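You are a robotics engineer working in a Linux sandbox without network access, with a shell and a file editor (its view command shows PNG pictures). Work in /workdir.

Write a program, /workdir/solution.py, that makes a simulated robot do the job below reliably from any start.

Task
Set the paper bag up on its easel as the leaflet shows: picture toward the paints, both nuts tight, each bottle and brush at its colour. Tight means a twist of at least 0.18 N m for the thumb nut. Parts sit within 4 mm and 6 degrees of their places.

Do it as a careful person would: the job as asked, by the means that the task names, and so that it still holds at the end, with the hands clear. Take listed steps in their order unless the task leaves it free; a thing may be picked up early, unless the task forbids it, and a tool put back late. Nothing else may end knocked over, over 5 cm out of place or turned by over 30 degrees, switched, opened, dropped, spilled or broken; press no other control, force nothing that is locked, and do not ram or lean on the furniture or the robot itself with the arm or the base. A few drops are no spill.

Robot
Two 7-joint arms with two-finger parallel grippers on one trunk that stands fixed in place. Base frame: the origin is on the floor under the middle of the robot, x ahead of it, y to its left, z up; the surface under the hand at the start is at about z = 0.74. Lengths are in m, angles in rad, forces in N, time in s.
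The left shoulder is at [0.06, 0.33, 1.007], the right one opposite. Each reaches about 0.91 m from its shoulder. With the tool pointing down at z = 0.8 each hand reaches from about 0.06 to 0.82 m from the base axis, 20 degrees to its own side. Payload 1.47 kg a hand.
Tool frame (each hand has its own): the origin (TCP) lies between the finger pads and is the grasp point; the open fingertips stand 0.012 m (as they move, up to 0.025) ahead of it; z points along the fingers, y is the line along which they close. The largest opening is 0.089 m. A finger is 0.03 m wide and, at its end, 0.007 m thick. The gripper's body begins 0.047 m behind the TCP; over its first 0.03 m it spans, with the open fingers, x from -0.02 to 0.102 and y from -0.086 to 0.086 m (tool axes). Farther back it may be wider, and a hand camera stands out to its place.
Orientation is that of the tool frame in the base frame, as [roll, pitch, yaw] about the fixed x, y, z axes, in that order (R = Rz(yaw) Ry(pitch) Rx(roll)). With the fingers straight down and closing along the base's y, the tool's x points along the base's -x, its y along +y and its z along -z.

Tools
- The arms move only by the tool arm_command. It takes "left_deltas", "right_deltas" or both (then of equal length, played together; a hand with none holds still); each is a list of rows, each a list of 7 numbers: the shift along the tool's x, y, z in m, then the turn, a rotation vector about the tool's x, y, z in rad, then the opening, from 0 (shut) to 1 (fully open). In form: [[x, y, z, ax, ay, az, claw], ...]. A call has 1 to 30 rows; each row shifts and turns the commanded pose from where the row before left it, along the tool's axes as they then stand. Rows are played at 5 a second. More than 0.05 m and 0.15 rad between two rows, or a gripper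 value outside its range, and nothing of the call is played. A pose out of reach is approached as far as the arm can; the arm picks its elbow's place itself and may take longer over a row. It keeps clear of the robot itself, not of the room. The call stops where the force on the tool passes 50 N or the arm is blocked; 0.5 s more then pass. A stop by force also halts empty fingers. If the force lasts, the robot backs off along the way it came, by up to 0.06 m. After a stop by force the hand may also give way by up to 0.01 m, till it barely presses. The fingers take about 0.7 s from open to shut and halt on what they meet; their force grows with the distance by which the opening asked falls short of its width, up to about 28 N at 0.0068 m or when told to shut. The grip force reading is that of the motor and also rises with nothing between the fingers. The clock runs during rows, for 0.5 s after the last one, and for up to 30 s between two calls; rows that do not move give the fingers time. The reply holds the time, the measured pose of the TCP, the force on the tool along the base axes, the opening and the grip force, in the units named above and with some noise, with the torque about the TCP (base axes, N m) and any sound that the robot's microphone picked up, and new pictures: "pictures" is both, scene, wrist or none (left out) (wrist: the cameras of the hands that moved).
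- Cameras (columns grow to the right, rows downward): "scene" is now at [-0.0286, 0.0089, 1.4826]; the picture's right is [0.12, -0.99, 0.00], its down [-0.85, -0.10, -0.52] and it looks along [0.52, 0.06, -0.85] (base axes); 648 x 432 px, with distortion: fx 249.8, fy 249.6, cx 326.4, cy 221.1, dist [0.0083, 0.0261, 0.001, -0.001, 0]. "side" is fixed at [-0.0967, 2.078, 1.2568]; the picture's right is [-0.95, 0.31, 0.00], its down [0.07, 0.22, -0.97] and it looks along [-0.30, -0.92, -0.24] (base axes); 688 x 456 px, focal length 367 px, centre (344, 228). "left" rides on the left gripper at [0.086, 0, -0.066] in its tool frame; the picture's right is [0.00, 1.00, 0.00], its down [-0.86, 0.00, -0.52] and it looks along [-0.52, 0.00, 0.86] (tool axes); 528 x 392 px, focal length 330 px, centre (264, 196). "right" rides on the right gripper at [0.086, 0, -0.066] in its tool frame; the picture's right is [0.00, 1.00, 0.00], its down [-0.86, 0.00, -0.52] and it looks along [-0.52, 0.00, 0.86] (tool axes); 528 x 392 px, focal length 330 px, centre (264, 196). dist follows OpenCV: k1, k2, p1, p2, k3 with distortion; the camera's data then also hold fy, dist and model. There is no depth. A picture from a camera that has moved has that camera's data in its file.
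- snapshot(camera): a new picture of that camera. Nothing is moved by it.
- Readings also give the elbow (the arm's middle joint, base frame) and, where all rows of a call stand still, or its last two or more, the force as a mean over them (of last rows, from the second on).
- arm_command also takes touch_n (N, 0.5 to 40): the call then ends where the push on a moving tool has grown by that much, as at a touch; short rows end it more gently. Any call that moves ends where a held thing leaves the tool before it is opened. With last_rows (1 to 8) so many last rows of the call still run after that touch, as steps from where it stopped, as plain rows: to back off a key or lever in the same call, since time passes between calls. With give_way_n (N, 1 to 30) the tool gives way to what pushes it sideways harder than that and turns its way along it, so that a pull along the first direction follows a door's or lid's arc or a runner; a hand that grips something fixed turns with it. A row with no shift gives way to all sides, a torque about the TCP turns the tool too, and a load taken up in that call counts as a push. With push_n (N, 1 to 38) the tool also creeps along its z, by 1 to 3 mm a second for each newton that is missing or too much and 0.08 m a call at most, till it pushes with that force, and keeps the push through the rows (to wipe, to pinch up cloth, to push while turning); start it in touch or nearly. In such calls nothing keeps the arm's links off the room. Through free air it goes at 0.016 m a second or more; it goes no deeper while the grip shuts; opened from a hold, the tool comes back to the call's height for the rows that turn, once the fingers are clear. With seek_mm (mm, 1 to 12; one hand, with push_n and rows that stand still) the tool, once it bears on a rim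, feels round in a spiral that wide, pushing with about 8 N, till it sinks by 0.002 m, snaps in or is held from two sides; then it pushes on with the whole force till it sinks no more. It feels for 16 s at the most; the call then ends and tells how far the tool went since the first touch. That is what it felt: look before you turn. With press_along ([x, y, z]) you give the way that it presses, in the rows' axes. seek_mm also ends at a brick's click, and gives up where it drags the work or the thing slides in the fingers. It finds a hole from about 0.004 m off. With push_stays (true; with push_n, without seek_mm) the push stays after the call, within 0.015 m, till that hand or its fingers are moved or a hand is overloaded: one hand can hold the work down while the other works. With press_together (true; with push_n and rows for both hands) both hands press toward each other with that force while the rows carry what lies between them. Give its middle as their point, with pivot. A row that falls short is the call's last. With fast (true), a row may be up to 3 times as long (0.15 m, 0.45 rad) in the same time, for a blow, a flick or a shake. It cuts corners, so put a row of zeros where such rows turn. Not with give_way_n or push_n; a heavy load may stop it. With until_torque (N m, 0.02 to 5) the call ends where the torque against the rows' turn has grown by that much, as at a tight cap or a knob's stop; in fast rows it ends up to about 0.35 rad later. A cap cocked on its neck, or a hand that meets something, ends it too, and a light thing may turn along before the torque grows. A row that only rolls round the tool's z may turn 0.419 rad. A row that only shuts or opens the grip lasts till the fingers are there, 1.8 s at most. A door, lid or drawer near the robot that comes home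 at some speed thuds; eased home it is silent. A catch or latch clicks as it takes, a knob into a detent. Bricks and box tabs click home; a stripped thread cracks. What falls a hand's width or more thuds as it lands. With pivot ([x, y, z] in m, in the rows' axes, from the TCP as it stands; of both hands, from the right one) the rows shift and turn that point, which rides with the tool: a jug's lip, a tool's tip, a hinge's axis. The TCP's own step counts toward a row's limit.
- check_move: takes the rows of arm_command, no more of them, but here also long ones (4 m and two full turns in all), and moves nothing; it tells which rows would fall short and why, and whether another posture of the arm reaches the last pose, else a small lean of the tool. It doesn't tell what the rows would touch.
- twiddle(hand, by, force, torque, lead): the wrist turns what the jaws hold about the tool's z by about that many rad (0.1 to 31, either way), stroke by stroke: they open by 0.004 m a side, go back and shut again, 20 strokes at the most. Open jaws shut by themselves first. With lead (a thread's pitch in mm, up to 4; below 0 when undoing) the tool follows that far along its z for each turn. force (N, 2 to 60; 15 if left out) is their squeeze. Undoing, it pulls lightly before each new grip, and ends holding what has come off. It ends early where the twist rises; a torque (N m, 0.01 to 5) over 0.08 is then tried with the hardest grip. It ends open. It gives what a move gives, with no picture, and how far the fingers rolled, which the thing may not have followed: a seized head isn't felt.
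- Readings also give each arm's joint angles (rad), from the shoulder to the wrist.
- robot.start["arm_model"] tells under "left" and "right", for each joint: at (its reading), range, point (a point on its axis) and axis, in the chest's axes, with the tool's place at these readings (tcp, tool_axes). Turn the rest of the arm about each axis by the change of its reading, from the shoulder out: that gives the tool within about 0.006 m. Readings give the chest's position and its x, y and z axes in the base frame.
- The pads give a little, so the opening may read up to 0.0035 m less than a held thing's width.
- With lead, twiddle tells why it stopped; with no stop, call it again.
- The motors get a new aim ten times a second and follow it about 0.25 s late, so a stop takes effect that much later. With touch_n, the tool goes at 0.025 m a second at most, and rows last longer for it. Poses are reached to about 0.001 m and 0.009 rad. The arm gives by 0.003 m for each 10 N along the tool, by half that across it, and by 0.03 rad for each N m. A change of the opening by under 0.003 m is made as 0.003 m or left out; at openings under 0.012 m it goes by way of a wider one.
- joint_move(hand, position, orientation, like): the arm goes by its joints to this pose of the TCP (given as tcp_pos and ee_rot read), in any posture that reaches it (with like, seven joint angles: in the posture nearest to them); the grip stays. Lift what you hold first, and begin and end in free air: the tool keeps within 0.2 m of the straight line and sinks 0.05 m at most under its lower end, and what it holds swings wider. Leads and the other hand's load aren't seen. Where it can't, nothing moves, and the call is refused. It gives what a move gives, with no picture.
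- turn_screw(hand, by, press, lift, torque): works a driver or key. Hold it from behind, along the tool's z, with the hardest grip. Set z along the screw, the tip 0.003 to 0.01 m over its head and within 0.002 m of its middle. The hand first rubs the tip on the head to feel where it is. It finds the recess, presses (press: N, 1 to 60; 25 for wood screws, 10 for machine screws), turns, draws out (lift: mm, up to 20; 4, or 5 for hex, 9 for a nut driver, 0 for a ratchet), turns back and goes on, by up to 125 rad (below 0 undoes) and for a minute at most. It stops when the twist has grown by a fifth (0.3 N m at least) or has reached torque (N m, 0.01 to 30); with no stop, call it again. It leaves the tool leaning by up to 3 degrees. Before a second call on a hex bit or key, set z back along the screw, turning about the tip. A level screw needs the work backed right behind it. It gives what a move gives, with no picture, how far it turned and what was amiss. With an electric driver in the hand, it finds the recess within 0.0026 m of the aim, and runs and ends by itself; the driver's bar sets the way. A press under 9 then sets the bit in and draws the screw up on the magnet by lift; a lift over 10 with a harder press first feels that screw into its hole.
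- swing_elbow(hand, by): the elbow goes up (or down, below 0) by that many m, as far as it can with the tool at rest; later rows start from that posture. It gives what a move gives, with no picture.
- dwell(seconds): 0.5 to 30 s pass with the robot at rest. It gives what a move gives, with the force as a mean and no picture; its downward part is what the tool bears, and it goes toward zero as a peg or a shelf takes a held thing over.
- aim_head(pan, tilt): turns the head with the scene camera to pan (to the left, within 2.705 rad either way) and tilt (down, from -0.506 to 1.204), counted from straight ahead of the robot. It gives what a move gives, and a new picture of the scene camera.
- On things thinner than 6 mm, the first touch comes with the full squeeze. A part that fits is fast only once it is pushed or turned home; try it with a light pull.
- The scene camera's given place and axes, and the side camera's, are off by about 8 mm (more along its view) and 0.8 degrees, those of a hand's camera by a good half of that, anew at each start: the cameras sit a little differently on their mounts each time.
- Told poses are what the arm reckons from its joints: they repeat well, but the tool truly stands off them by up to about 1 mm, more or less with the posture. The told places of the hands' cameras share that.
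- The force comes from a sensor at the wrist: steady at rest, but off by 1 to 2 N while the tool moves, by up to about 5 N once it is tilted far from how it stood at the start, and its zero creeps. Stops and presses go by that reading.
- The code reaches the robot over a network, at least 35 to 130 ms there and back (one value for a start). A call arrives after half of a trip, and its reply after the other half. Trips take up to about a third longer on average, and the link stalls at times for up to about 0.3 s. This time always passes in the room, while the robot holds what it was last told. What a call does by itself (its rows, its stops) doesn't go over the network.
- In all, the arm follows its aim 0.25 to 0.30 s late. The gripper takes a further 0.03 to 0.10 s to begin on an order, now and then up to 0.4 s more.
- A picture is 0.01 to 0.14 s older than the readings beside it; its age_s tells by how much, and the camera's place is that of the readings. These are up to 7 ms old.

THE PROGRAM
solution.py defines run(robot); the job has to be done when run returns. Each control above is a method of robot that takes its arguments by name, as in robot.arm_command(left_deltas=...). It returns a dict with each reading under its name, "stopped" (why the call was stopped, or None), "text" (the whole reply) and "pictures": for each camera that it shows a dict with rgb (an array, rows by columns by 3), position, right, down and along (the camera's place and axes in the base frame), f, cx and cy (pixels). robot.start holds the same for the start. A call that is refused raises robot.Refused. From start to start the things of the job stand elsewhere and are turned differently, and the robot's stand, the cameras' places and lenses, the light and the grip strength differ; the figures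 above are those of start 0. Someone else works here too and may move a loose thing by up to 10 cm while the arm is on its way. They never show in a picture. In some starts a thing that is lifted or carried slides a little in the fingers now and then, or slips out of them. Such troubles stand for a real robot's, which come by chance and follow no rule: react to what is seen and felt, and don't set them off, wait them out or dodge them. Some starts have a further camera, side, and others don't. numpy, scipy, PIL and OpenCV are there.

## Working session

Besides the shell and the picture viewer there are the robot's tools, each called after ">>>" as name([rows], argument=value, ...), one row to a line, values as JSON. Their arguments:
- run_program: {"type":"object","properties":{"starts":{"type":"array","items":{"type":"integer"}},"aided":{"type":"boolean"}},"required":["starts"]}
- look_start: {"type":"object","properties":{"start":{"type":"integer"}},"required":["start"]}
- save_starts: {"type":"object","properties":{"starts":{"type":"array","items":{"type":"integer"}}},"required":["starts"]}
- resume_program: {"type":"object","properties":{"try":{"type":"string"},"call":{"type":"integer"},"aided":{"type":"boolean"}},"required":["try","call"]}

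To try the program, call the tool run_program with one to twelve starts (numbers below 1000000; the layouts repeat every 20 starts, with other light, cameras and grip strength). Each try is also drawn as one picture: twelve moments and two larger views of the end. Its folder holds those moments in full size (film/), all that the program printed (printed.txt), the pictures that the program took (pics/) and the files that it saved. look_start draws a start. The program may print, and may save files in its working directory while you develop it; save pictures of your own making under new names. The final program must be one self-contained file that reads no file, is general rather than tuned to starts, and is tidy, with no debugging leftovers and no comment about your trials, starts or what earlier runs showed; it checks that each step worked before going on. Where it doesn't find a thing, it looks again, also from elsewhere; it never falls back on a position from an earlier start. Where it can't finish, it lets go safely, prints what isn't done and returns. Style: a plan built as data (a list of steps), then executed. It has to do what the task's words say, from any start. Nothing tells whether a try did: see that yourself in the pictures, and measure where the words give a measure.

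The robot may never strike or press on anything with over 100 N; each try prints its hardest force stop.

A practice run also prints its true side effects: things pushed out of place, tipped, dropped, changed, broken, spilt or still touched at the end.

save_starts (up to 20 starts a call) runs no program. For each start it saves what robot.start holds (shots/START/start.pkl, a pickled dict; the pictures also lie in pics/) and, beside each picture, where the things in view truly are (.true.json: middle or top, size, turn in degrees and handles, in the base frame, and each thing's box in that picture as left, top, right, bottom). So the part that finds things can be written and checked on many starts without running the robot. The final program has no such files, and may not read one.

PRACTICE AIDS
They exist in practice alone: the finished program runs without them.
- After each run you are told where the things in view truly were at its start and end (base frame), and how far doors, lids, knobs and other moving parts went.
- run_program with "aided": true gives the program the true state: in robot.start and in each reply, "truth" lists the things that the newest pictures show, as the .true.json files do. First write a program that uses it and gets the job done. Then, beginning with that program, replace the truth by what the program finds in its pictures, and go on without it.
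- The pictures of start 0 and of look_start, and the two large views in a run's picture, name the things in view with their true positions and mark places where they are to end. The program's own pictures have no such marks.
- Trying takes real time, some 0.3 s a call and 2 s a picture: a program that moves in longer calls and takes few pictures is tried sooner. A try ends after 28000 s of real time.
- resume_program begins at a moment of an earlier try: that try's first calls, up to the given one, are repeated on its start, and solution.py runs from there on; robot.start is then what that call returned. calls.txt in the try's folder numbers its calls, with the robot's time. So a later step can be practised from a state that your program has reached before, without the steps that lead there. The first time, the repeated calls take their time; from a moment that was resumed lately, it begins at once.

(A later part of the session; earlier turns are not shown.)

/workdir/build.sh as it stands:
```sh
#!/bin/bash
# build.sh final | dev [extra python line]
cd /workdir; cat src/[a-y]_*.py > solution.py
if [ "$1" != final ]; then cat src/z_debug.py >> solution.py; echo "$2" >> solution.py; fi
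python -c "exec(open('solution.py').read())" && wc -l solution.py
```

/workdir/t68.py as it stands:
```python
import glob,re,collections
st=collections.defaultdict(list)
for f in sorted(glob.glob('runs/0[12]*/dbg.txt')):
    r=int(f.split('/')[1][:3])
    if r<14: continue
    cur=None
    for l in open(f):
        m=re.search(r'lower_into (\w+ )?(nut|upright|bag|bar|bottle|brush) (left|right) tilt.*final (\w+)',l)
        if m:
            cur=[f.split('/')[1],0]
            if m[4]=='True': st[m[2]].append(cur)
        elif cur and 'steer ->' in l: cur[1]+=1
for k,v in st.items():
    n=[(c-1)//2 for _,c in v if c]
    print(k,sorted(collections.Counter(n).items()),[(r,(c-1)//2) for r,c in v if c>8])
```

>>> run_program(starts=[228,229,230,231,232,233,234,235,236,237,238,239])

```text
start 228: the program ran to its end; ended at 1018 s after 580 calls; force stops 0; side effects: none; picture: runs/029_start228/film.png
truly, at the start (base frame, m): grooved upright middle [0.593, 0.271, 0.859], turned -90.0 degrees; grooved upright middle [0.593, 0.181, 0.859], turned -90.0 degrees; half painted gift bag middle [0.7, 0.226, 0.86], turned -90.0 degrees; slotted bar middle [0.478, 0.03, 0.754], turned -88.0 degrees; barn red craft bottle middle [0.531, -0.375, 0.799], turned -116.0 degrees; pine craft bottle middle [0.6, -0.248, 0.799], turned 108.0 degrees; black mop brush middle [0.698, -0.369, 0.828], turned -90.0 degrees; blue mop brush middle [0.698, -0.289, 0.828], turned -90.0 degrees; thumb nut middle [0.436, -0.288, 0.752], turned 86.0 degrees; thumb nut middle [0.472, -0.441, 0.756], turned 141.0 degrees; easel base middle [0.628, -0.054, 0.764], turned -90.0 degrees; easel work board middle [0.608, -0.054, 0.755], turned -90.0 degrees
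truly, at the end (base frame, m): grooved upright middle [0.663, 0.02, 0.865], turned -91.0 degrees; grooved upright middle [0.663, -0.127, 0.865], turned 88.0 degrees; half painted gift bag middle [0.663, -0.054, 0.886], turned -89.0 degrees; slotted bar middle [0.664, -0.054, 0.955], turned -90.0 degrees; barn red craft bottle middle [0.593, 0.046, 0.809], turned -146.0 degrees; pine craft bottle middle [0.594, -0.013, 0.809], turned 107.0 degrees; black mop brush middle [0.593, -0.109, 0.834], turned -61.0 degrees; blue mop brush middle [0.593, -0.159, 0.834], turned -59.0 degrees; thumb nut middle [0.663, -0.127, 0.967], turned -47.0 degrees; thumb nut middle [0.663, 0.02, 0.967], turned 128.0 degrees
The left nut is tight at 0.36 N m.
The right nut is tight at 0.37 N m.
The easel is set up.

start 229: the program ran to its end; ended at 926 s after 511 calls; force stops 0; side effects: none; picture: runs/029_start229/film.png
truly, at the start (base frame, m): grooved upright middle [0.443, 0.221, 0.859], turned -90.0 degrees; grooved upright middle [0.443, 0.131, 0.859], turned -90.0 degrees; half painted gift bag middle [0.55, 0.176, 0.86], turned -90.0 degrees; slotted bar middle [0.361, -0.035, 0.754], turned 94.0 degrees; barn red craft bottle middle [0.428, -0.42, 0.799], turned -112.0 degrees; pine craft bottle middle [0.473, -0.354, 0.799], turned 100.0 degrees; black mop brush middle [0.548, -0.419, 0.828], turned -90.0 degrees; blue mop brush middle [0.548, -0.339, 0.828], turned -90.0 degrees; thumb nut middle [0.321, -0.316, 0.756], turned 111.0 degrees; thumb nut middle [0.328, -0.421, 0.756], turned -38.0 degrees; easel base middle [0.478, -0.104, 0.764], turned -90.0 degrees; easel work board middle [0.458, -0.104, 0.755], turned -90.0 degrees
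truly, at the end (base frame, m): grooved upright middle [0.513, -0.031, 0.865], turned -91.0 degrees; grooved upright middle [0.513, -0.177, 0.865], turned -92.0 degrees; half painted gift bag middle [0.513, -0.103, 0.886], turned -90.0 degrees; slotted bar middle [0.514, -0.103, 0.955], turned 90.0 degrees; barn red craft bottle middle [0.443, -0.004, 0.809], turned -51.0 degrees; pine craft bottle middle [0.443, -0.063, 0.809], turned 162.0 degrees; black mop brush middle [0.443, -0.159, 0.834], turned -61.0 degrees; blue mop brush middle [0.443, -0.209, 0.834], turned -59.0 degrees; thumb nut middle [0.513, -0.031, 0.967], turned 133.0 degrees; thumb nut middle [0.513, -0.177, 0.967], turned -22.0 degrees
The left nut is tight at 0.38 N m.
The right nut is tight at 0.42 N m.
The easel is set up.

start 230: the program ran to its end; ended at 1102 s after 631 calls; force stops 0; side effects: none; picture: runs/029_start230/film.png
truly, at the start (base frame, m): grooved upright middle [0.493, 0.371, 0.859], turned -90.0 degrees; grooved upright middle [0.493, 0.281, 0.859], turned -90.0 degrees; half painted gift bag middle [0.6, 0.326, 0.86], turned -90.0 degrees; slotted bar middle [0.391, 0.299, 0.754], turned -115.0 degrees; barn red craft bottle middle [0.428, -0.318, 0.799], turned 40.0 degrees; pine craft bottle middle [0.489, -0.155, 0.799], turned -170.0 degrees; black mop brush middle [0.598, -0.269, 0.828], turned -90.0 degrees; blue mop brush middle [0.598, -0.189, 0.828], turned -90.0 degrees; thumb nut middle [0.334, -0.274, 0.753], turned -65.0 degrees; thumb nut middle [0.351, -0.329, 0.756], turned -16.0 degrees; easel base middle [0.528, 0.046, 0.764], turned -90.0 degrees; easel work board middle [0.508, 0.046, 0.755], turned -90.0 degrees
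truly, at the end (base frame, m): grooved upright middle [0.563, 0.119, 0.865], turned -91.0 degrees; grooved upright middle [0.563, -0.027, 0.865], turned -92.0 degrees; half painted gift bag middle [0.563, 0.046, 0.886], turned -89.0 degrees; slotted bar middle [0.564, 0.046, 0.955], turned -90.0 degrees; barn red craft bottle middle [0.493, 0.147, 0.809], turned 125.0 degrees; pine craft bottle middle [0.493, 0.086, 0.809], turned -138.0 degrees; black mop brush middle [0.493, -0.009, 0.834], turned -59.0 degrees; blue mop brush middle [0.492, -0.059, 0.834], turned -119.0 degrees; thumb nut middle [0.563, -0.027, 0.967], turned 12.0 degrees; thumb nut middle [0.563, 0.119, 0.967], turned 10.0 degrees
Trying to lay the bar on: the bar slipped out of the fingers
Trying to lay the bar on: the bar slipped out of the fingers
Trying to screw on the left nut: the left nut slipped out of the fingers
The left nut is tight at 0.38 N m.
Trying to screw on the right nut: the right nut is not where it was
The right nut is tight at 0.38 N m.
The easel is set up.

start 231: the program ran to its end; ended at 951 s after 533 calls; force stops 0; side effects: none; picture: runs/029_start231/film.png
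truly, at the start (base frame, m): grooved upright middle [0.443, 0.271, 0.859], turned -90.0 degrees; grooved upright middle [0.443, 0.181, 0.859], turned -90.0 degrees; half painted gift bag middle [0.55, 0.226, 0.86], turned -90.0 degrees; slotted bar middle [0.337, 0.283, 0.754], turned 75.0 degrees; barn red craft bottle middle [0.399, -0.436, 0.799], turned -159.0 degrees; pine craft bottle middle [0.363, -0.342, 0.799], turned 161.0 degrees; black mop brush middle [0.548, -0.369, 0.828], turned -90.0 degrees; blue mop brush middle [0.548, -0.289, 0.828], turned -90.0 degrees; thumb nut middle [0.298, -0.328, 0.756], turned -157.0 degrees; thumb nut middle [0.325, -0.398, 0.756], turned 90.0 degrees; easel work board middle [0.458, -0.054, 0.755], turned -90.0 degrees; easel base middle [0.478, -0.054, 0.764], turned -90.0 degrees; bag easel leaflet middle [0.741, -0.181, 0.873], turned -89.0 degrees
truly, at the end (base frame, m): grooved upright middle [0.513, 0.019, 0.865], turned -91.0 degrees; grooved upright middle [0.513, -0.127, 0.865], turned -92.0 degrees; half painted gift bag middle [0.513, -0.054, 0.886], turned -89.0 degrees; slotted bar middle [0.514, -0.054, 0.955], turned 90.0 degrees; barn red craft bottle middle [0.444, 0.046, 0.809], turned -41.0 degrees; pine craft bottle middle [0.444, -0.014, 0.809], turned -137.0 degrees; black mop brush middle [0.443, -0.109, 0.834], turned -61.0 degrees; blue mop brush middle [0.443, -0.159, 0.834], turned -59.0 degrees; thumb nut middle [0.513, 0.019, 0.967], turned 163.0 degrees; thumb nut middle [0.513, -0.127, 0.967], turned 144.0 degrees
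The left nut is tight at 0.37 N m.
The right nut is tight at 0.34 N m.
The easel is set up.

start 232: the program ran to its end; ended at 928 s after 526 calls; force stops 0; side effects: none; picture: runs/029_start232/film.png
truly, at the start (base frame, m): grooved upright middle [0.443, 0.371, 0.859], turned -90.0 degrees; grooved upright middle [0.443, 0.281, 0.859], turned -90.0 degrees; half painted gift bag middle [0.55, 0.326, 0.86], turned -90.0 degrees; slotted bar middle [0.353, 0.326, 0.754], turned -90.0 degrees; barn red craft bottle middle [0.404, -0.254, 0.799], turned -122.0 degrees; pine craft bottle middle [0.407, -0.14, 0.799], turned 61.0 degrees; black mop brush middle [0.548, -0.269, 0.828], turned -90.0 degrees; blue mop brush middle [0.548, -0.189, 0.828], turned -90.0 degrees; thumb nut middle [0.298, -0.117, 0.756], turned 68.0 degrees; thumb nut middle [0.3, -0.305, 0.756], turned 106.0 degrees; easel work board middle [0.458, 0.046, 0.755], turned -90.0 degrees; easel base middle [0.478, 0.046, 0.764], turned -90.0 degrees
truly, at the end (base frame, m): grooved upright middle [0.513, 0.119, 0.865], turned -91.0 degrees; grooved upright middle [0.513, -0.027, 0.865], turned -92.0 degrees; half painted gift bag middle [0.513, 0.047, 0.886], turned -89.0 degrees; slotted bar middle [0.513, 0.047, 0.955], turned -89.0 degrees; barn red craft bottle middle [0.443, 0.146, 0.809], turned -92.0 degrees; pine craft bottle middle [0.444, 0.086, 0.809], turned 91.0 degrees; black mop brush middle [0.443, -0.009, 0.834], turned -53.0 degrees; blue mop brush middle [0.443, -0.059, 0.834], turned -120.0 degrees; thumb nut middle [0.513, -0.027, 0.967], turned 87.0 degrees; thumb nut middle [0.513, 0.119, 0.967], turned 36.0 degrees
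The left nut is tight at 0.35 N m.
The right nut is tight at 0.35 N m.
The easel is set up.

start 233: the program ran to its end; ended at 1120 s after 630 calls; force stops 0; side effects: none; picture: runs/029_start233/film.png
truly, at the start (base frame, m): grooved upright middle [0.593, 0.321, 0.859], turned -90.0 degrees; grooved upright middle [0.593, 0.231, 0.859], turned -90.0 degrees; half painted gift bag middle [0.7, 0.276, 0.86], turned -90.0 degrees; slotted bar middle [0.503, 0.276, 0.754], turned -90.0 degrees; barn red craft bottle middle [0.609, -0.28, 0.799], turned 17.0 degrees; pine craft bottle middle [0.568, -0.185, 0.799], turned 12.0 degrees; black mop brush middle [0.698, -0.319, 0.828], turned -90.0 degrees; blue mop brush middle [0.698, -0.239, 0.828], turned -90.0 degrees; thumb nut middle [0.452, -0.184, 0.756], turned 147.0 degrees; thumb nut middle [0.494, -0.353, 0.756], turned 98.0 degrees; easel work board middle [0.608, -0.004, 0.755], turned -90.0 degrees; easel base middle [0.628, -0.004, 0.764], turned -90.0 degrees
truly, at the end (base frame, m): grooved upright middle [0.663, 0.069, 0.865], turned -91.0 degrees; grooved upright middle [0.663, -0.077, 0.865], turned -92.0 degrees; half painted gift bag middle [0.663, -0.003, 0.886], turned -89.0 degrees; slotted bar middle [0.663, -0.003, 0.955], turned -90.0 degrees; barn red craft bottle middle [0.593, 0.096, 0.809], turned 118.0 degrees; pine craft bottle middle [0.593, 0.036, 0.809], turned -47.0 degrees; black mop brush middle [0.593, -0.058, 0.834], turned -58.0 degrees; blue mop brush middle [0.592, -0.109, 0.834], turned 23.0 degrees; thumb nut middle [0.663, 0.069, 0.967], turned 164.0 degrees; thumb nut middle [0.663, -0.077, 0.967], turned 162.0 degrees
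The left nut is tight at 0.41 N m.
Trying to screw on the right nut: the right nut slipped out of the fingers
Trying to screw on the right nut: the right nut is not where it was
The right nut is tight at 0.37 N m.
Trying to stand the red bottle: the red bottle slipped out of the fingers
The easel is set up.

start 234: the program ran to its end; ended at 971 s after 526 calls; force stops 0; side effects: none; picture: runs/029_start234/film.png
truly, at the start (base frame, m): grooved upright middle [0.443, 0.321, 0.859], turned -90.0 degrees; grooved upright middle [0.443, 0.231, 0.859], turned -90.0 degrees; half painted gift bag middle [0.55, 0.276, 0.86], turned -90.0 degrees; slotted bar middle [0.354, 0.154, 0.754], turned -98.0 degrees; barn red craft bottle middle [0.422, -0.357, 0.799], turned 19.0 degrees; pine craft bottle middle [0.367, -0.17, 0.799], turned -53.0 degrees; black mop brush middle [0.548, -0.319, 0.828], turned -90.0 degrees; blue mop brush middle [0.548, -0.239, 0.828], turned -90.0 degrees; thumb nut middle [0.348, -0.224, 0.756], turned -90.0 degrees; thumb nut middle [0.333, -0.362, 0.756], turned -175.0 degrees; easel base middle [0.478, -0.004, 0.764], turned -90.0 degrees; easel work board middle [0.458, -0.004, 0.755], turned -90.0 degrees
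truly, at the end (base frame, m): grooved upright middle [0.513, 0.07, 0.865], turned -92.0 degrees; grooved upright middle [0.513, -0.077, 0.865], turned -92.0 degrees; half painted gift bag middle [0.512, -0.003, 0.886], turned -90.0 degrees; slotted bar middle [0.513, -0.003, 0.955], turned -90.0 degrees; barn red craft bottle middle [0.443, 0.097, 0.809], turned 108.0 degrees; pine craft bottle middle [0.443, 0.036, 0.809], turned -22.0 degrees; black mop brush middle [0.443, -0.059, 0.834], turned -31.0 degrees; blue mop brush middle [0.442, -0.109, 0.834], turned -119.0 degrees; thumb nut middle [0.513, -0.077, 0.967], turned -103.0 degrees; thumb nut middle [0.513, 0.07, 0.967], turned -158.0 degrees
The left nut is tight at 0.39 N m.
The right nut is tight at 0.42 N m.
The easel is set up.

start 235: the program ran to its end; ended at 1017 s after 564 calls; force stops 0; side effects: none; picture: runs/029_start235/film.png
truly, at the start (base frame, m): grooved upright middle [0.593, 0.221, 0.859], turned -90.0 degrees; grooved upright middle [0.593, 0.131, 0.859], turned -90.0 degrees; half painted gift bag middle [0.7, 0.176, 0.86], turned -90.0 degrees; slotted bar middle [0.486, 0.135, 0.754], turned 94.0 degrees; barn red craft bottle middle [0.647, -0.391, 0.799], turned 142.0 degrees; pine craft bottle middle [0.558, -0.309, 0.799], turned 51.0 degrees; black mop brush middle [0.698, -0.419, 0.828], turned -90.0 degrees; blue mop brush middle [0.698, -0.339, 0.828], turned -90.0 degrees; thumb nut middle [0.463, -0.308, 0.756], turned 16.0 degrees; thumb nut middle [0.499, -0.356, 0.756], turned 113.0 degrees; easel base middle [0.628, -0.104, 0.764], turned -90.0 degrees; easel work board middle [0.608, -0.104, 0.755], turned -90.0 degrees
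truly, at the end (base frame, m): grooved upright middle [0.663, -0.031, 0.865], turned -91.0 degrees; grooved upright middle [0.663, -0.177, 0.865], turned -92.0 degrees; half painted gift bag middle [0.663, -0.104, 0.886], turned -89.0 degrees; slotted bar middle [0.664, -0.103, 0.955], turned 90.0 degrees; barn red craft bottle middle [0.593, -0.004, 0.809], turned 171.0 degrees; pine craft bottle middle [0.593, -0.064, 0.809], turned 79.0 degrees; black mop brush middle [0.593, -0.159, 0.834], turned -61.0 degrees; blue mop brush middle [0.593, -0.209, 0.834], turned -59.0 degrees; thumb nut middle [0.663, -0.031, 0.967], turned -95.0 degrees; thumb nut middle [0.663, -0.177, 0.967], turned 135.0 degrees
The left nut is tight at 0.34 N m.
The right nut is tight at 0.36 N m.
The easel is set up.

start 236: the program ran to its end; ended at 957 s after 539 calls; force stops 0; side effects: none; picture: runs/029_start236/film.png
truly, at the start (base frame, m): grooved upright middle [0.493, 0.321, 0.859], turned -90.0 degrees; grooved upright middle [0.493, 0.231, 0.859], turned -90.0 degrees; half painted gift bag middle [0.6, 0.276, 0.86], turned -90.0 degrees; slotted bar middle [0.403, 0.276, 0.754], turned -90.0 degrees; barn red craft bottle middle [0.484, -0.267, 0.799], turned 159.0 degrees; pine craft bottle middle [0.475, -0.197, 0.799], turned 61.0 degrees; black mop brush middle [0.598, -0.319, 0.828], turned -90.0 degrees; blue mop brush middle [0.598, -0.239, 0.828], turned -90.0 degrees; thumb nut middle [0.421, -0.203, 0.756], turned -143.0 degrees; thumb nut middle [0.336, -0.361, 0.752], turned -105.0 degrees; easel work board middle [0.508, -0.004, 0.755], turned -90.0 degrees; easel base middle [0.528, -0.004, 0.764], turned -90.0 degrees
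truly, at the end (base frame, m): grooved upright middle [0.563, 0.069, 0.865], turned -92.0 degrees; grooved upright middle [0.563, -0.077, 0.865], turned -92.0 degrees; half painted gift bag middle [0.563, -0.003, 0.886], turned -89.0 degrees; slotted bar middle [0.564, -0.003, 0.955], turned -90.0 degrees; barn red craft bottle middle [0.493, 0.096, 0.809], turned -143.0 degrees; pine craft bottle middle [0.493, 0.036, 0.809], turned 90.0 degrees; black mop brush middle [0.493, -0.059, 0.834], turned -61.0 degrees; blue mop brush middle [0.493, -0.109, 0.834], turned -59.0 degrees; thumb nut middle [0.563, 0.069, 0.967], turned -123.0 degrees; thumb nut middle [0.563, -0.077, 0.967], turned 54.0 degrees
The left nut is tight at 0.34 N m.
The right nut is tight at 0.44 N m.
The easel is set up.

start 237: the program ran to its end; ended at 954 s after 517 calls; force stops 0; side effects: none; picture: runs/029_start237/film.png
truly, at the start (base frame, m): grooved upright middle [0.443, 0.371, 0.859], turned -90.0 degrees; grooved upright middle [0.443, 0.281, 0.859], turned -90.0 degrees; half painted gift bag middle [0.55, 0.326, 0.86], turned -90.0 degrees; slotted bar middle [0.341, 0.312, 0.754], turned -48.0 degrees; barn red craft bottle middle [0.397, -0.284, 0.799], turned 116.0 degrees; pine craft bottle middle [0.428, -0.196, 0.799], turned -22.0 degrees; black mop brush middle [0.548, -0.269, 0.828], turned -90.0 degrees; blue mop brush middle [0.548, -0.189, 0.828], turned -90.0 degrees; thumb nut middle [0.298, -0.095, 0.756], turned 13.0 degrees; thumb nut middle [0.282, -0.232, 0.753], turned 91.0 degrees; easel base middle [0.478, 0.046, 0.764], turned -90.0 degrees; easel work board middle [0.458, 0.046, 0.755], turned -90.0 degrees; bag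 easel leaflet middle [0.81, -0.068, 0.873], turned -84.0 degrees
truly, at the end (base frame, m): grooved upright middle [0.513, 0.119, 0.865], turned -92.0 degrees; grooved upright middle [0.513, -0.028, 0.865], turned -92.0 degrees; half painted gift bag middle [0.513, 0.046, 0.886], turned -89.0 degrees; slotted bar middle [0.513, 0.046, 0.955], turned -89.0 degrees; barn red craft bottle middle [0.444, 0.146, 0.809], turned 146.0 degrees; pine craft bottle middle [0.443, 0.086, 0.809], turned 9.0 degrees; black mop brush middle [0.443, -0.009, 0.834], turned -59.0 degrees; blue mop brush middle [0.443, -0.059, 0.834], turned -120.0 degrees; thumb nut middle [0.513, 0.119, 0.967], turned 31.0 degrees; thumb nut middle [0.513, -0.028, 0.967], turned -140.0 degrees
The left nut is tight at 0.34 N m.
The right nut is tight at 0.37 N m.
The easel is set up.

start 238: the program ran to its end; ended at 985 s after 550 calls; force stops 0; side effects: none; picture: runs/029_start238/film.png
truly, at the start (base frame, m): grooved upright middle [0.543, 0.421, 0.859], turned -90.0 degrees; grooved upright middle [0.543, 0.331, 0.859], turned -90.0 degrees; half painted gift bag middle [0.65, 0.376, 0.86], turned -90.0 degrees; slotted bar middle [0.453, 0.376, 0.754], turned -90.0 degrees; barn red craft bottle middle [0.604, -0.378, 0.756], turned 0.0 degrees; pine craft bottle middle [0.515, -0.138, 0.799], turned 25.0 degrees; black mop brush middle [0.648, -0.219, 0.828], turned -90.0 degrees; blue mop brush middle [0.648, -0.139, 0.828], turned -90.0 degrees; thumb nut middle [0.4, -0.198, 0.756], turned 72.0 degrees; thumb nut middle [0.488, -0.284, 0.756], turned 6.0 degrees; easel work board middle [0.558, 0.096, 0.755], turned -90.0 degrees; easel base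 middle [0.578, 0.096, 0.764], turned -90.0 degrees
truly, at the end (base frame, m): grooved upright middle [0.613, 0.169, 0.865], turned -92.0 degrees; grooved upright middle [0.613, 0.023, 0.865], turned -92.0 degrees; half painted gift bag middle [0.613, 0.096, 0.886], turned -89.0 degrees; slotted bar middle [0.613, 0.097, 0.955], turned -89.0 degrees; barn red craft bottle middle [0.543, 0.196, 0.809], turned 101.0 degrees; pine craft bottle middle [0.543, 0.136, 0.809], turned 56.0 degrees; black mop brush middle [0.543, 0.041, 0.834], turned -60.0 degrees; blue mop brush middle [0.543, -0.009, 0.834], turned -89.0 degrees; thumb nut middle [0.613, 0.169, 0.967], turned 119.0 degrees; thumb nut middle [0.613, 0.023, 0.967], turned -63.0 degrees
The left nut is tight at 0.37 N m.
The right nut is tight at 0.38 N m.
Trying to stand the green bottle: the green bottle slipped out of the fingers
Trying to stand the green bottle: the right hand has no clear way
The easel is set up.

start 239: the program ran to its end; ended at 1062 s after 597 calls; force stops 0; side effects: none; picture: runs/029_start239/film.png
truly, at the start (base frame, m): grooved upright middle [0.593, 0.321, 0.859], turned -90.0 degrees; grooved upright middle [0.593, 0.231, 0.859], turned -90.0 degrees; half painted gift bag middle [0.7, 0.276, 0.86], turned -90.0 degrees; slotted bar middle [0.529, 0.302, 0.754], turned 77.0 degrees; barn red craft bottle middle [0.535, -0.371, 0.799], turned 66.0 degrees; pine craft bottle middle [0.634, -0.201, 0.799], turned -64.0 degrees; black mop brush middle [0.698, -0.319, 0.828], turned -90.0 degrees; blue mop brush middle [0.698, -0.239, 0.828], turned -90.0 degrees; thumb nut middle [0.478, -0.167, 0.756], turned -31.0 degrees; thumb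 nut middle [0.454, -0.292, 0.756], turned 145.0 degrees; painted t-shirt middle [0.777, 0.573, 0.772], its own corners (two of the hem, then the upper outer ends) [[0.773, 0.652, 0.741], [0.781, 0.58, 0.741], [0.679, 0.524, 0.741], [0.854, 0.628, 0.741]], the middle of its top edge [0.755, 0.49, 0.745], 20% lying open
truly, at the end (base frame, m): grooved upright middle [0.663, 0.07, 0.865], turned -92.0 degrees; grooved upright middle [0.663, -0.077, 0.865], turned -92.0 degrees; half painted gift bag middle [0.663, -0.004, 0.886], turned -90.0 degrees; slotted bar middle [0.664, -0.004, 0.955], turned -90.0 degrees; barn red craft bottle middle [0.593, 0.096, 0.809], turned -50.0 degrees; pine craft bottle middle [0.594, 0.037, 0.809], turned 34.0 degrees; black mop brush middle [0.593, -0.059, 0.834], turned -61.0 degrees; blue mop brush middle [0.593, -0.109, 0.834], turned 1.0 degrees; thumb nut middle [0.663, 0.07, 0.967], turned -13.0 degrees; thumb nut middle [0.663, -0.077, 0.967], turned -138.0 degrees
The left nut is tight at 0.40 N m.
The right nut is tight at 0.39 N m.
Trying to stand the red bottle: the red bottle slipped out of the fingers
Trying to stand the green bottle: the green bottle slipped out of the fingers
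The easel is set up.
```

```bash
cd /workdir; sed -i 's/if r<14: continue/if r<29: continue/; s/runs\/0\[12\]\*/runs\/0*/' t68.py; python t68.py; for s in 230 233 238; do echo == $s; cut -c1-170 runs/029_start$s/dbg.txt | grep -B7 -A9 -E "!! (pick the .* not where|pick .*no clear|find .*no clear|lower_into .*no clear)" | head -40; done; grep -h -E "TEXT|stop:" runs/029_*/dbg.txt | cut -c15-110 | sed 's/[0-9.-]\+/N/g' | sort | uniq -c | sort -rn | head -12
```

```text
upright [(1, 23), (2, 1)] []
bag [(1, 12)] []
bar [(1, 12)] []
nut [(1, 23), (3, 1)] []
bottle [(1, 24)] []
brush [(1, 24)] []
== 230
[ 642.4 #369]    gauge -> True left nut [70] [ 34.9  73.5 211.3  -0.   -0.   -0. ]  share 0.87 cpu 0.6
[ 642.4 #369]   confirm -> True left nut cpu 0.6
[ 642.4 #369]  tighten right nut
[ 642.4 #369]   choose_grip -> True right nut final True cpu 0.5
[ 642.4 #369]   pick right nut right tilt 6 cam [ 0.8  0.5 -0.1] slack 425 roll -18 bend 31 at [ 4.  0. 13.]
[ 651.1 #375]     gauge -> False right nut [71] [-190.4 -316.8   -0.2   68.2   20.1 -133. ]  share 0.27 cpu 0.4
[ 651.1 #375]    resight -> False right nut [71] [-190.7 -316.6   -0.2   68.3   20.1 -133.1]  cpu 0.4
[ 651.1 #375]    !! pick the right nut is not where it was
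[ 651.1 #375]   !! tighten the right nut is not where it was
[ 653.1 #376]  tighten right nut
[ 653.1 #376]   find right nut
[ 662.6 #382]    search -> right nut [72, 73] [-191.9 -315.8   -3.4  -59.9    1.5  166.9]  cpu 2.1
[ 680.8 #399]    search -> right nut [72, 73, 74, 75] [-191.8 -315.8   -3.5  -59.     2.2  165.8]  cpu 3.8
[ 680.8 #399]   choose_grip -> True right nut final True cpu 0.3
[ 680.8 #399]   pick right nut left tilt 9 cam [ 1.  -0.1  0.2] slack 87 roll 72 bend 47 at [ 6.  0. 10.]
[ 694.1 #405]     gauge -> True right nut [76] [-191.8 -315.7   -3.5  -59.     2.1  165.9]  share 0.84 cpu 0.4
[ 694.1 #405]    resight -> True right nut [76] [-191.8 -315.7   -3.5  -59.     2.1  165.9]  cpu 0.4
== 233
[ 536.1 #305]    search -> right nut [61, 62] [-151.8 -311.9   14.5 -152.2   94.5    2.2]  cpu 2.1
[ 543.0 #311]    search -> right nut [61, 62, 63, 64] [-152.  -311.6   14.1 -111.4  141.2    0.2]  cpu 3.7
[ 543.0 #311]   choose_grip -> False right nut final True cpu 1.7
[ 543.0 #311]   choose_grip -> True right nut final False cpu 2.7
[ 543.0 #311]   pick right nut right tilt 10 cam [ 0.3 -0.9 -0.2] slack 291 roll 58 bend 35 at [ 0. -0. 10.]
[ 553.8 #314]     gauge -> False right nut [65] [-151.6 -312.    14.1 -107.6 -144.2   -0.3]  share 0.05 cpu 0.4
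[ 553.8 #314]    resight -> False right nut [65] [-151.6 -311.9   14.1 -107.6 -144.2   -0.3]  cpu 0.4
[ 553.8 #314]    !! pick the right nut is not where it was
[ 553.8 #314]   !! tighten the right nut is not where it was
[ 555.8 #315]  tighten right nut
[ 555.8 #315]   find right nut
[ 562.5 #321]    search -> right nut [66, 67] [ -88.3 -236.6   14.3 -177.3   30.3    1.6]  cpu 2.6
[ 572.5 #328]    search -> right nut [66, 67, 68, 69] [ -88.3 -236.9   14.2 -147.5  102.4    1. ]  cpu 4.7
[ 572.5 #328]   choose_grip -> False right nut final True cpu 1.4
[ 572.5 #328]   choose_grip -> True right nut final False cpu 3.9
[ 572.5 #328]   pick right nut right tilt 9 cam [ 0.2  1.  -0.2] slack 217 roll -57 bend 42 at [ 0. -0. 10.]
[ 585.5 #331]     gauge -> True right nut [70] [ -88.4 -237.    14.2 -116.1  137.3    1.1]  share 0.83 cpu 0.4
== 238
[ 792.8 #440]   search -> green bottle [83, 84] [ -40.8 -237.9   15.2   13.1   77.5  -16. ]  cpu 4.6
[ 792.8 #440]  choose_grip -> True green bottle final True cpu 1.3
[ 792.8 #440]  pick green bottle right tilt 2 cam [ 0.9 -0.3  0. ] slack 172 roll 38 bend 41 at [10. -0. 58.]
[ 801.6 #443]    gauge -> True green bottle [85] [ -41.9 -237.9   15.3   13.2   77.4  -16.2]  share 0.77 cpu 0.6
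[ 801.6 #443]   resight -> True green bottle [85] [ -41.9 -237.9   15.3   13.2   77.4  -16.2]  cpu 0.6
[ 810.5 #448]  pick -> opening 30.5 cpu 0.7
[ 810.5 #448]  lower_into green bottle right tilt 80 cam [ 0.2 -0.   1. ] slack 155 roll 148 bend 56 final True at [-35.  40.  10.   0.  -0.  -0.]
[ 810.5 #448]   !! lower_into the right hand has no clear way
[ 810.5 #448]  lower_into green bottle right tilt 80 cam [ 0.2 -0.   1. ] slack 155 roll 148 bend 56 final True at [-35.  40.  10.   0.  -0.  -0.]
[ 825.0 #454]   watch -> left tilt 36 cam [ 0.4  0.8 -0.5] slack 55 roll 58 bend 59 cpu 0.2
[ 825.0 #456]    gauge -> True green bottle [87, 88] [-34.7  38.9  63.   -0.1   0.1   0.1]  share 0.79 cpu 1.6
[ 825.0 #456]   measure_held -> moved 0.84 cpu 1.7
[ 828.6 #457]   steer -> False to [ 0.   -0.01 34.  ] at [-0.33 -0.15 34.03] F [ 2.1 -0.7 -0.2] cpu 0.0
[ 830.1 #458]   steer -> False to [ 0. -0. 25.] at [ 0.23 -0.45 24.84] F [ 2.  -0.5  0.1] cpu 0.0
[ 830.1 #460]    gauge -> True green bottle [89, 90] [-34.6  39.8  34.9   0.    0.1   0.2]  share 0.77 cpu 1.6
[ 830.1 #460]   measure_held -> moved 0.22 cpu 1.7
[ 832.9 #461]   steer -> False to [ 0.  -0.  22.5] at [-0.81  0.33 22.23] F [ 2.3 -0.7  0.1] cpu 0.0
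      8      stop: stopped in row N (right hand): the torque grew by the amount asked; the commanded pos
      6      stop: stopped in row N (left hand): the torque grew by the amount asked; the commanded pos
      6      TEXT heard: thud
      5      stop: stopped in row N (right hand): the torque grew by the amount asked; the commanded po
      5      stop: stopped in row N (left hand): the torque grew by the amount asked; the commanded pose
      3      stop: stopped in row N (right hand): the held thing left the tool; the commanded pose is no
      1      stop: stopped in row N (right hand): the held thing left the tool; the commanded pose is n
      1      stop: stopped in row N (left hand): the held thing left the tool; the commanded pose is now
      1      stop: stopped in row N (left hand): the held thing left the tool; the commanded pose is no
      1       stop: stopped in row N (right hand): the held thing left the tool; the commanded pose is n
      1       stop: stopped in row N (left hand): the held thing left the tool; the commanded pose is no
```

View /workdir/runs/029_start238/film.png

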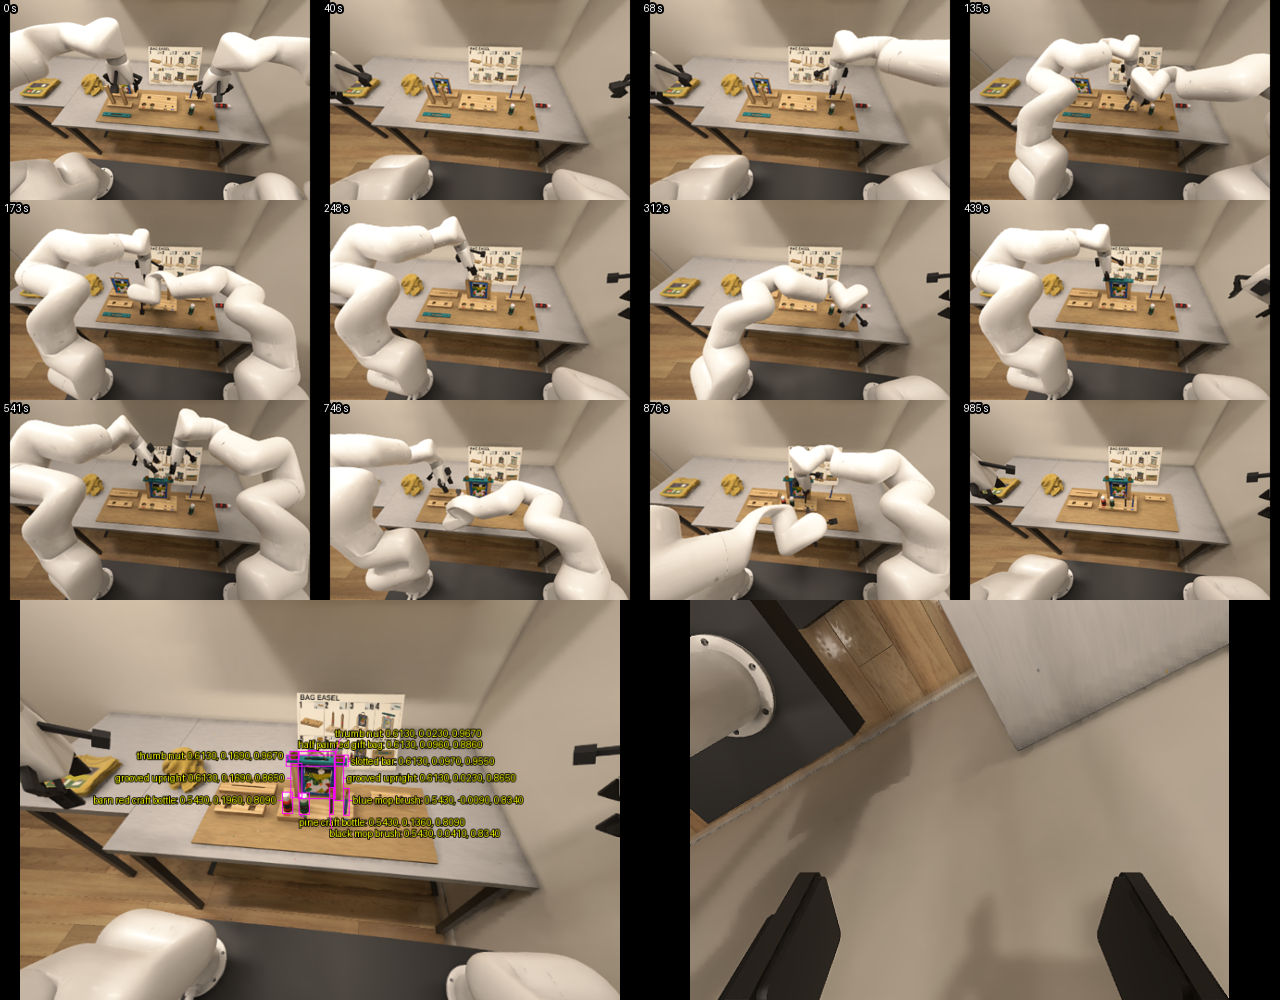

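```bash
cd /workdir; ./build.sh final; python -m py_compile solution.py && echo compiles; awk 'length>120' solution.py | wc -l; grep -n -i -E "open\(|pickle|truth|debug|dbg|imwrite|TODO|start [0-9]|trial|earlier run" solution.py | cut -c1-140; sed -n 1,60p solution.py; grep -n "print(" solution.py | cut -c1-150; grep -n "#" solution.py | cut -c1-150
```

```text
2100 solution.py
compiles
0
680:        trials = np.vstack([np.zeros(6), mean, RANDOM.multivariate_normal(mean, scatter, 240 if k else 480)])
681:        poses = frame @ twist(trials * spread) @ inv(frame) @ pose
683:        order = np.argsort(-scores + 0.004 * abs(scores.max()) * dot(trials, trials))
684:        elite = trials[order[:16]]
"""Sets the paper bag up on its easel as the leaflet shows.

Every part has a small rigid model.  The models are fitted to the hand cameras'
pictures, grips and paths are chosen against them, and each part is seated by
sight and touch and checked afterwards.  Lengths are in mm, angles in degrees,
poses are 4x4 matrices in the robot's base frame.
"""
from contextlib import suppress
from copy import copy
from functools import cache, cached_property
from itertools import accumulate, chain, combinations, cycle, islice, pairwise, product
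from types import SimpleNamespace

import cv2
import numpy as np
from numpy.linalg import inv, norm
from scipy.spatial.transform import Rotation

EYE = np.eye(4)
X, Y, Z = np.eye(3)
RANDOM = np.random.default_rng(0)


class Trouble(Exception):
    """A step did not go as planned."""


class NoWay(Trouble):
    """An arm cannot get to where it was to go; it stands in free air."""


# ------------------------------------------------------------------ geometry

def twist(step):
    """Pose(s) from a shift and a rotation vector, given as six numbers each."""
    step = np.asarray(step, float)
    pose = np.tile(EYE, step.shape[:-1] + (1, 1))
    turns = Rotation.from_rotvec(step[..., 3:].reshape(-1, 3), degrees=True)
    pose[..., :3, :3] = turns.as_matrix().reshape(step.shape[:-1] + (3, 3))
    pose[..., :3, 3] = step[..., :3]
    return pose


def untwist(pose):
    turns = Rotation.from_matrix(pose[..., :3, :3].reshape(-1, 3, 3)).as_rotvec(degrees=True)
    return np.concatenate([pose[..., :3, 3], turns.reshape(pose.shape[:-2] + (3,))], -1)


def shift(x=0.0, y=0.0, z=0.0):
    return twist([x, y, z, 0, 0, 0])


def raised(pose, height):
    return shift(z=height) @ pose


def turn(axis, angle):
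    return twist([0, 0, 0, *(axis * angle)])


2011:        print(f'The {name} is tight at {borne:.2f} N m.')
2021:                print(f'The {part.name} does not show at its place.')
2095:                print(f'Trying to {each.title}: {trouble}')
2100:    print('Not done: ' + ', '.join(undone) + '.' if undone else 'The easel is set up.')
32:# ------------------------------------------------------------------ geometry
253:# ------------------------------------------------------------------ the hand
311:# ------------------------------------------------------------------- the kit
312:# Each thing has its origin in the middle of its underside, x to the back of the easel and y to the left.
493:# -------------------------------------------------------------------- vision
794:# ------------------------------------------------------------------ the arms
1064:# ------------------------------------------------------ finding the things
1527:# ------------------------------------------------------------ doing the job
1530:# Twists in N m: under which a nut runs free, at which it may have met the bar, the least that will do, and the aim.
1532:# The sideways offsets at which a part is felt for its hole, the smallest first.
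2056:# ------------------------------------------------------------------ the plan
2080:# The leaflet's steps are gone through a second time; those that are done return at once.
```

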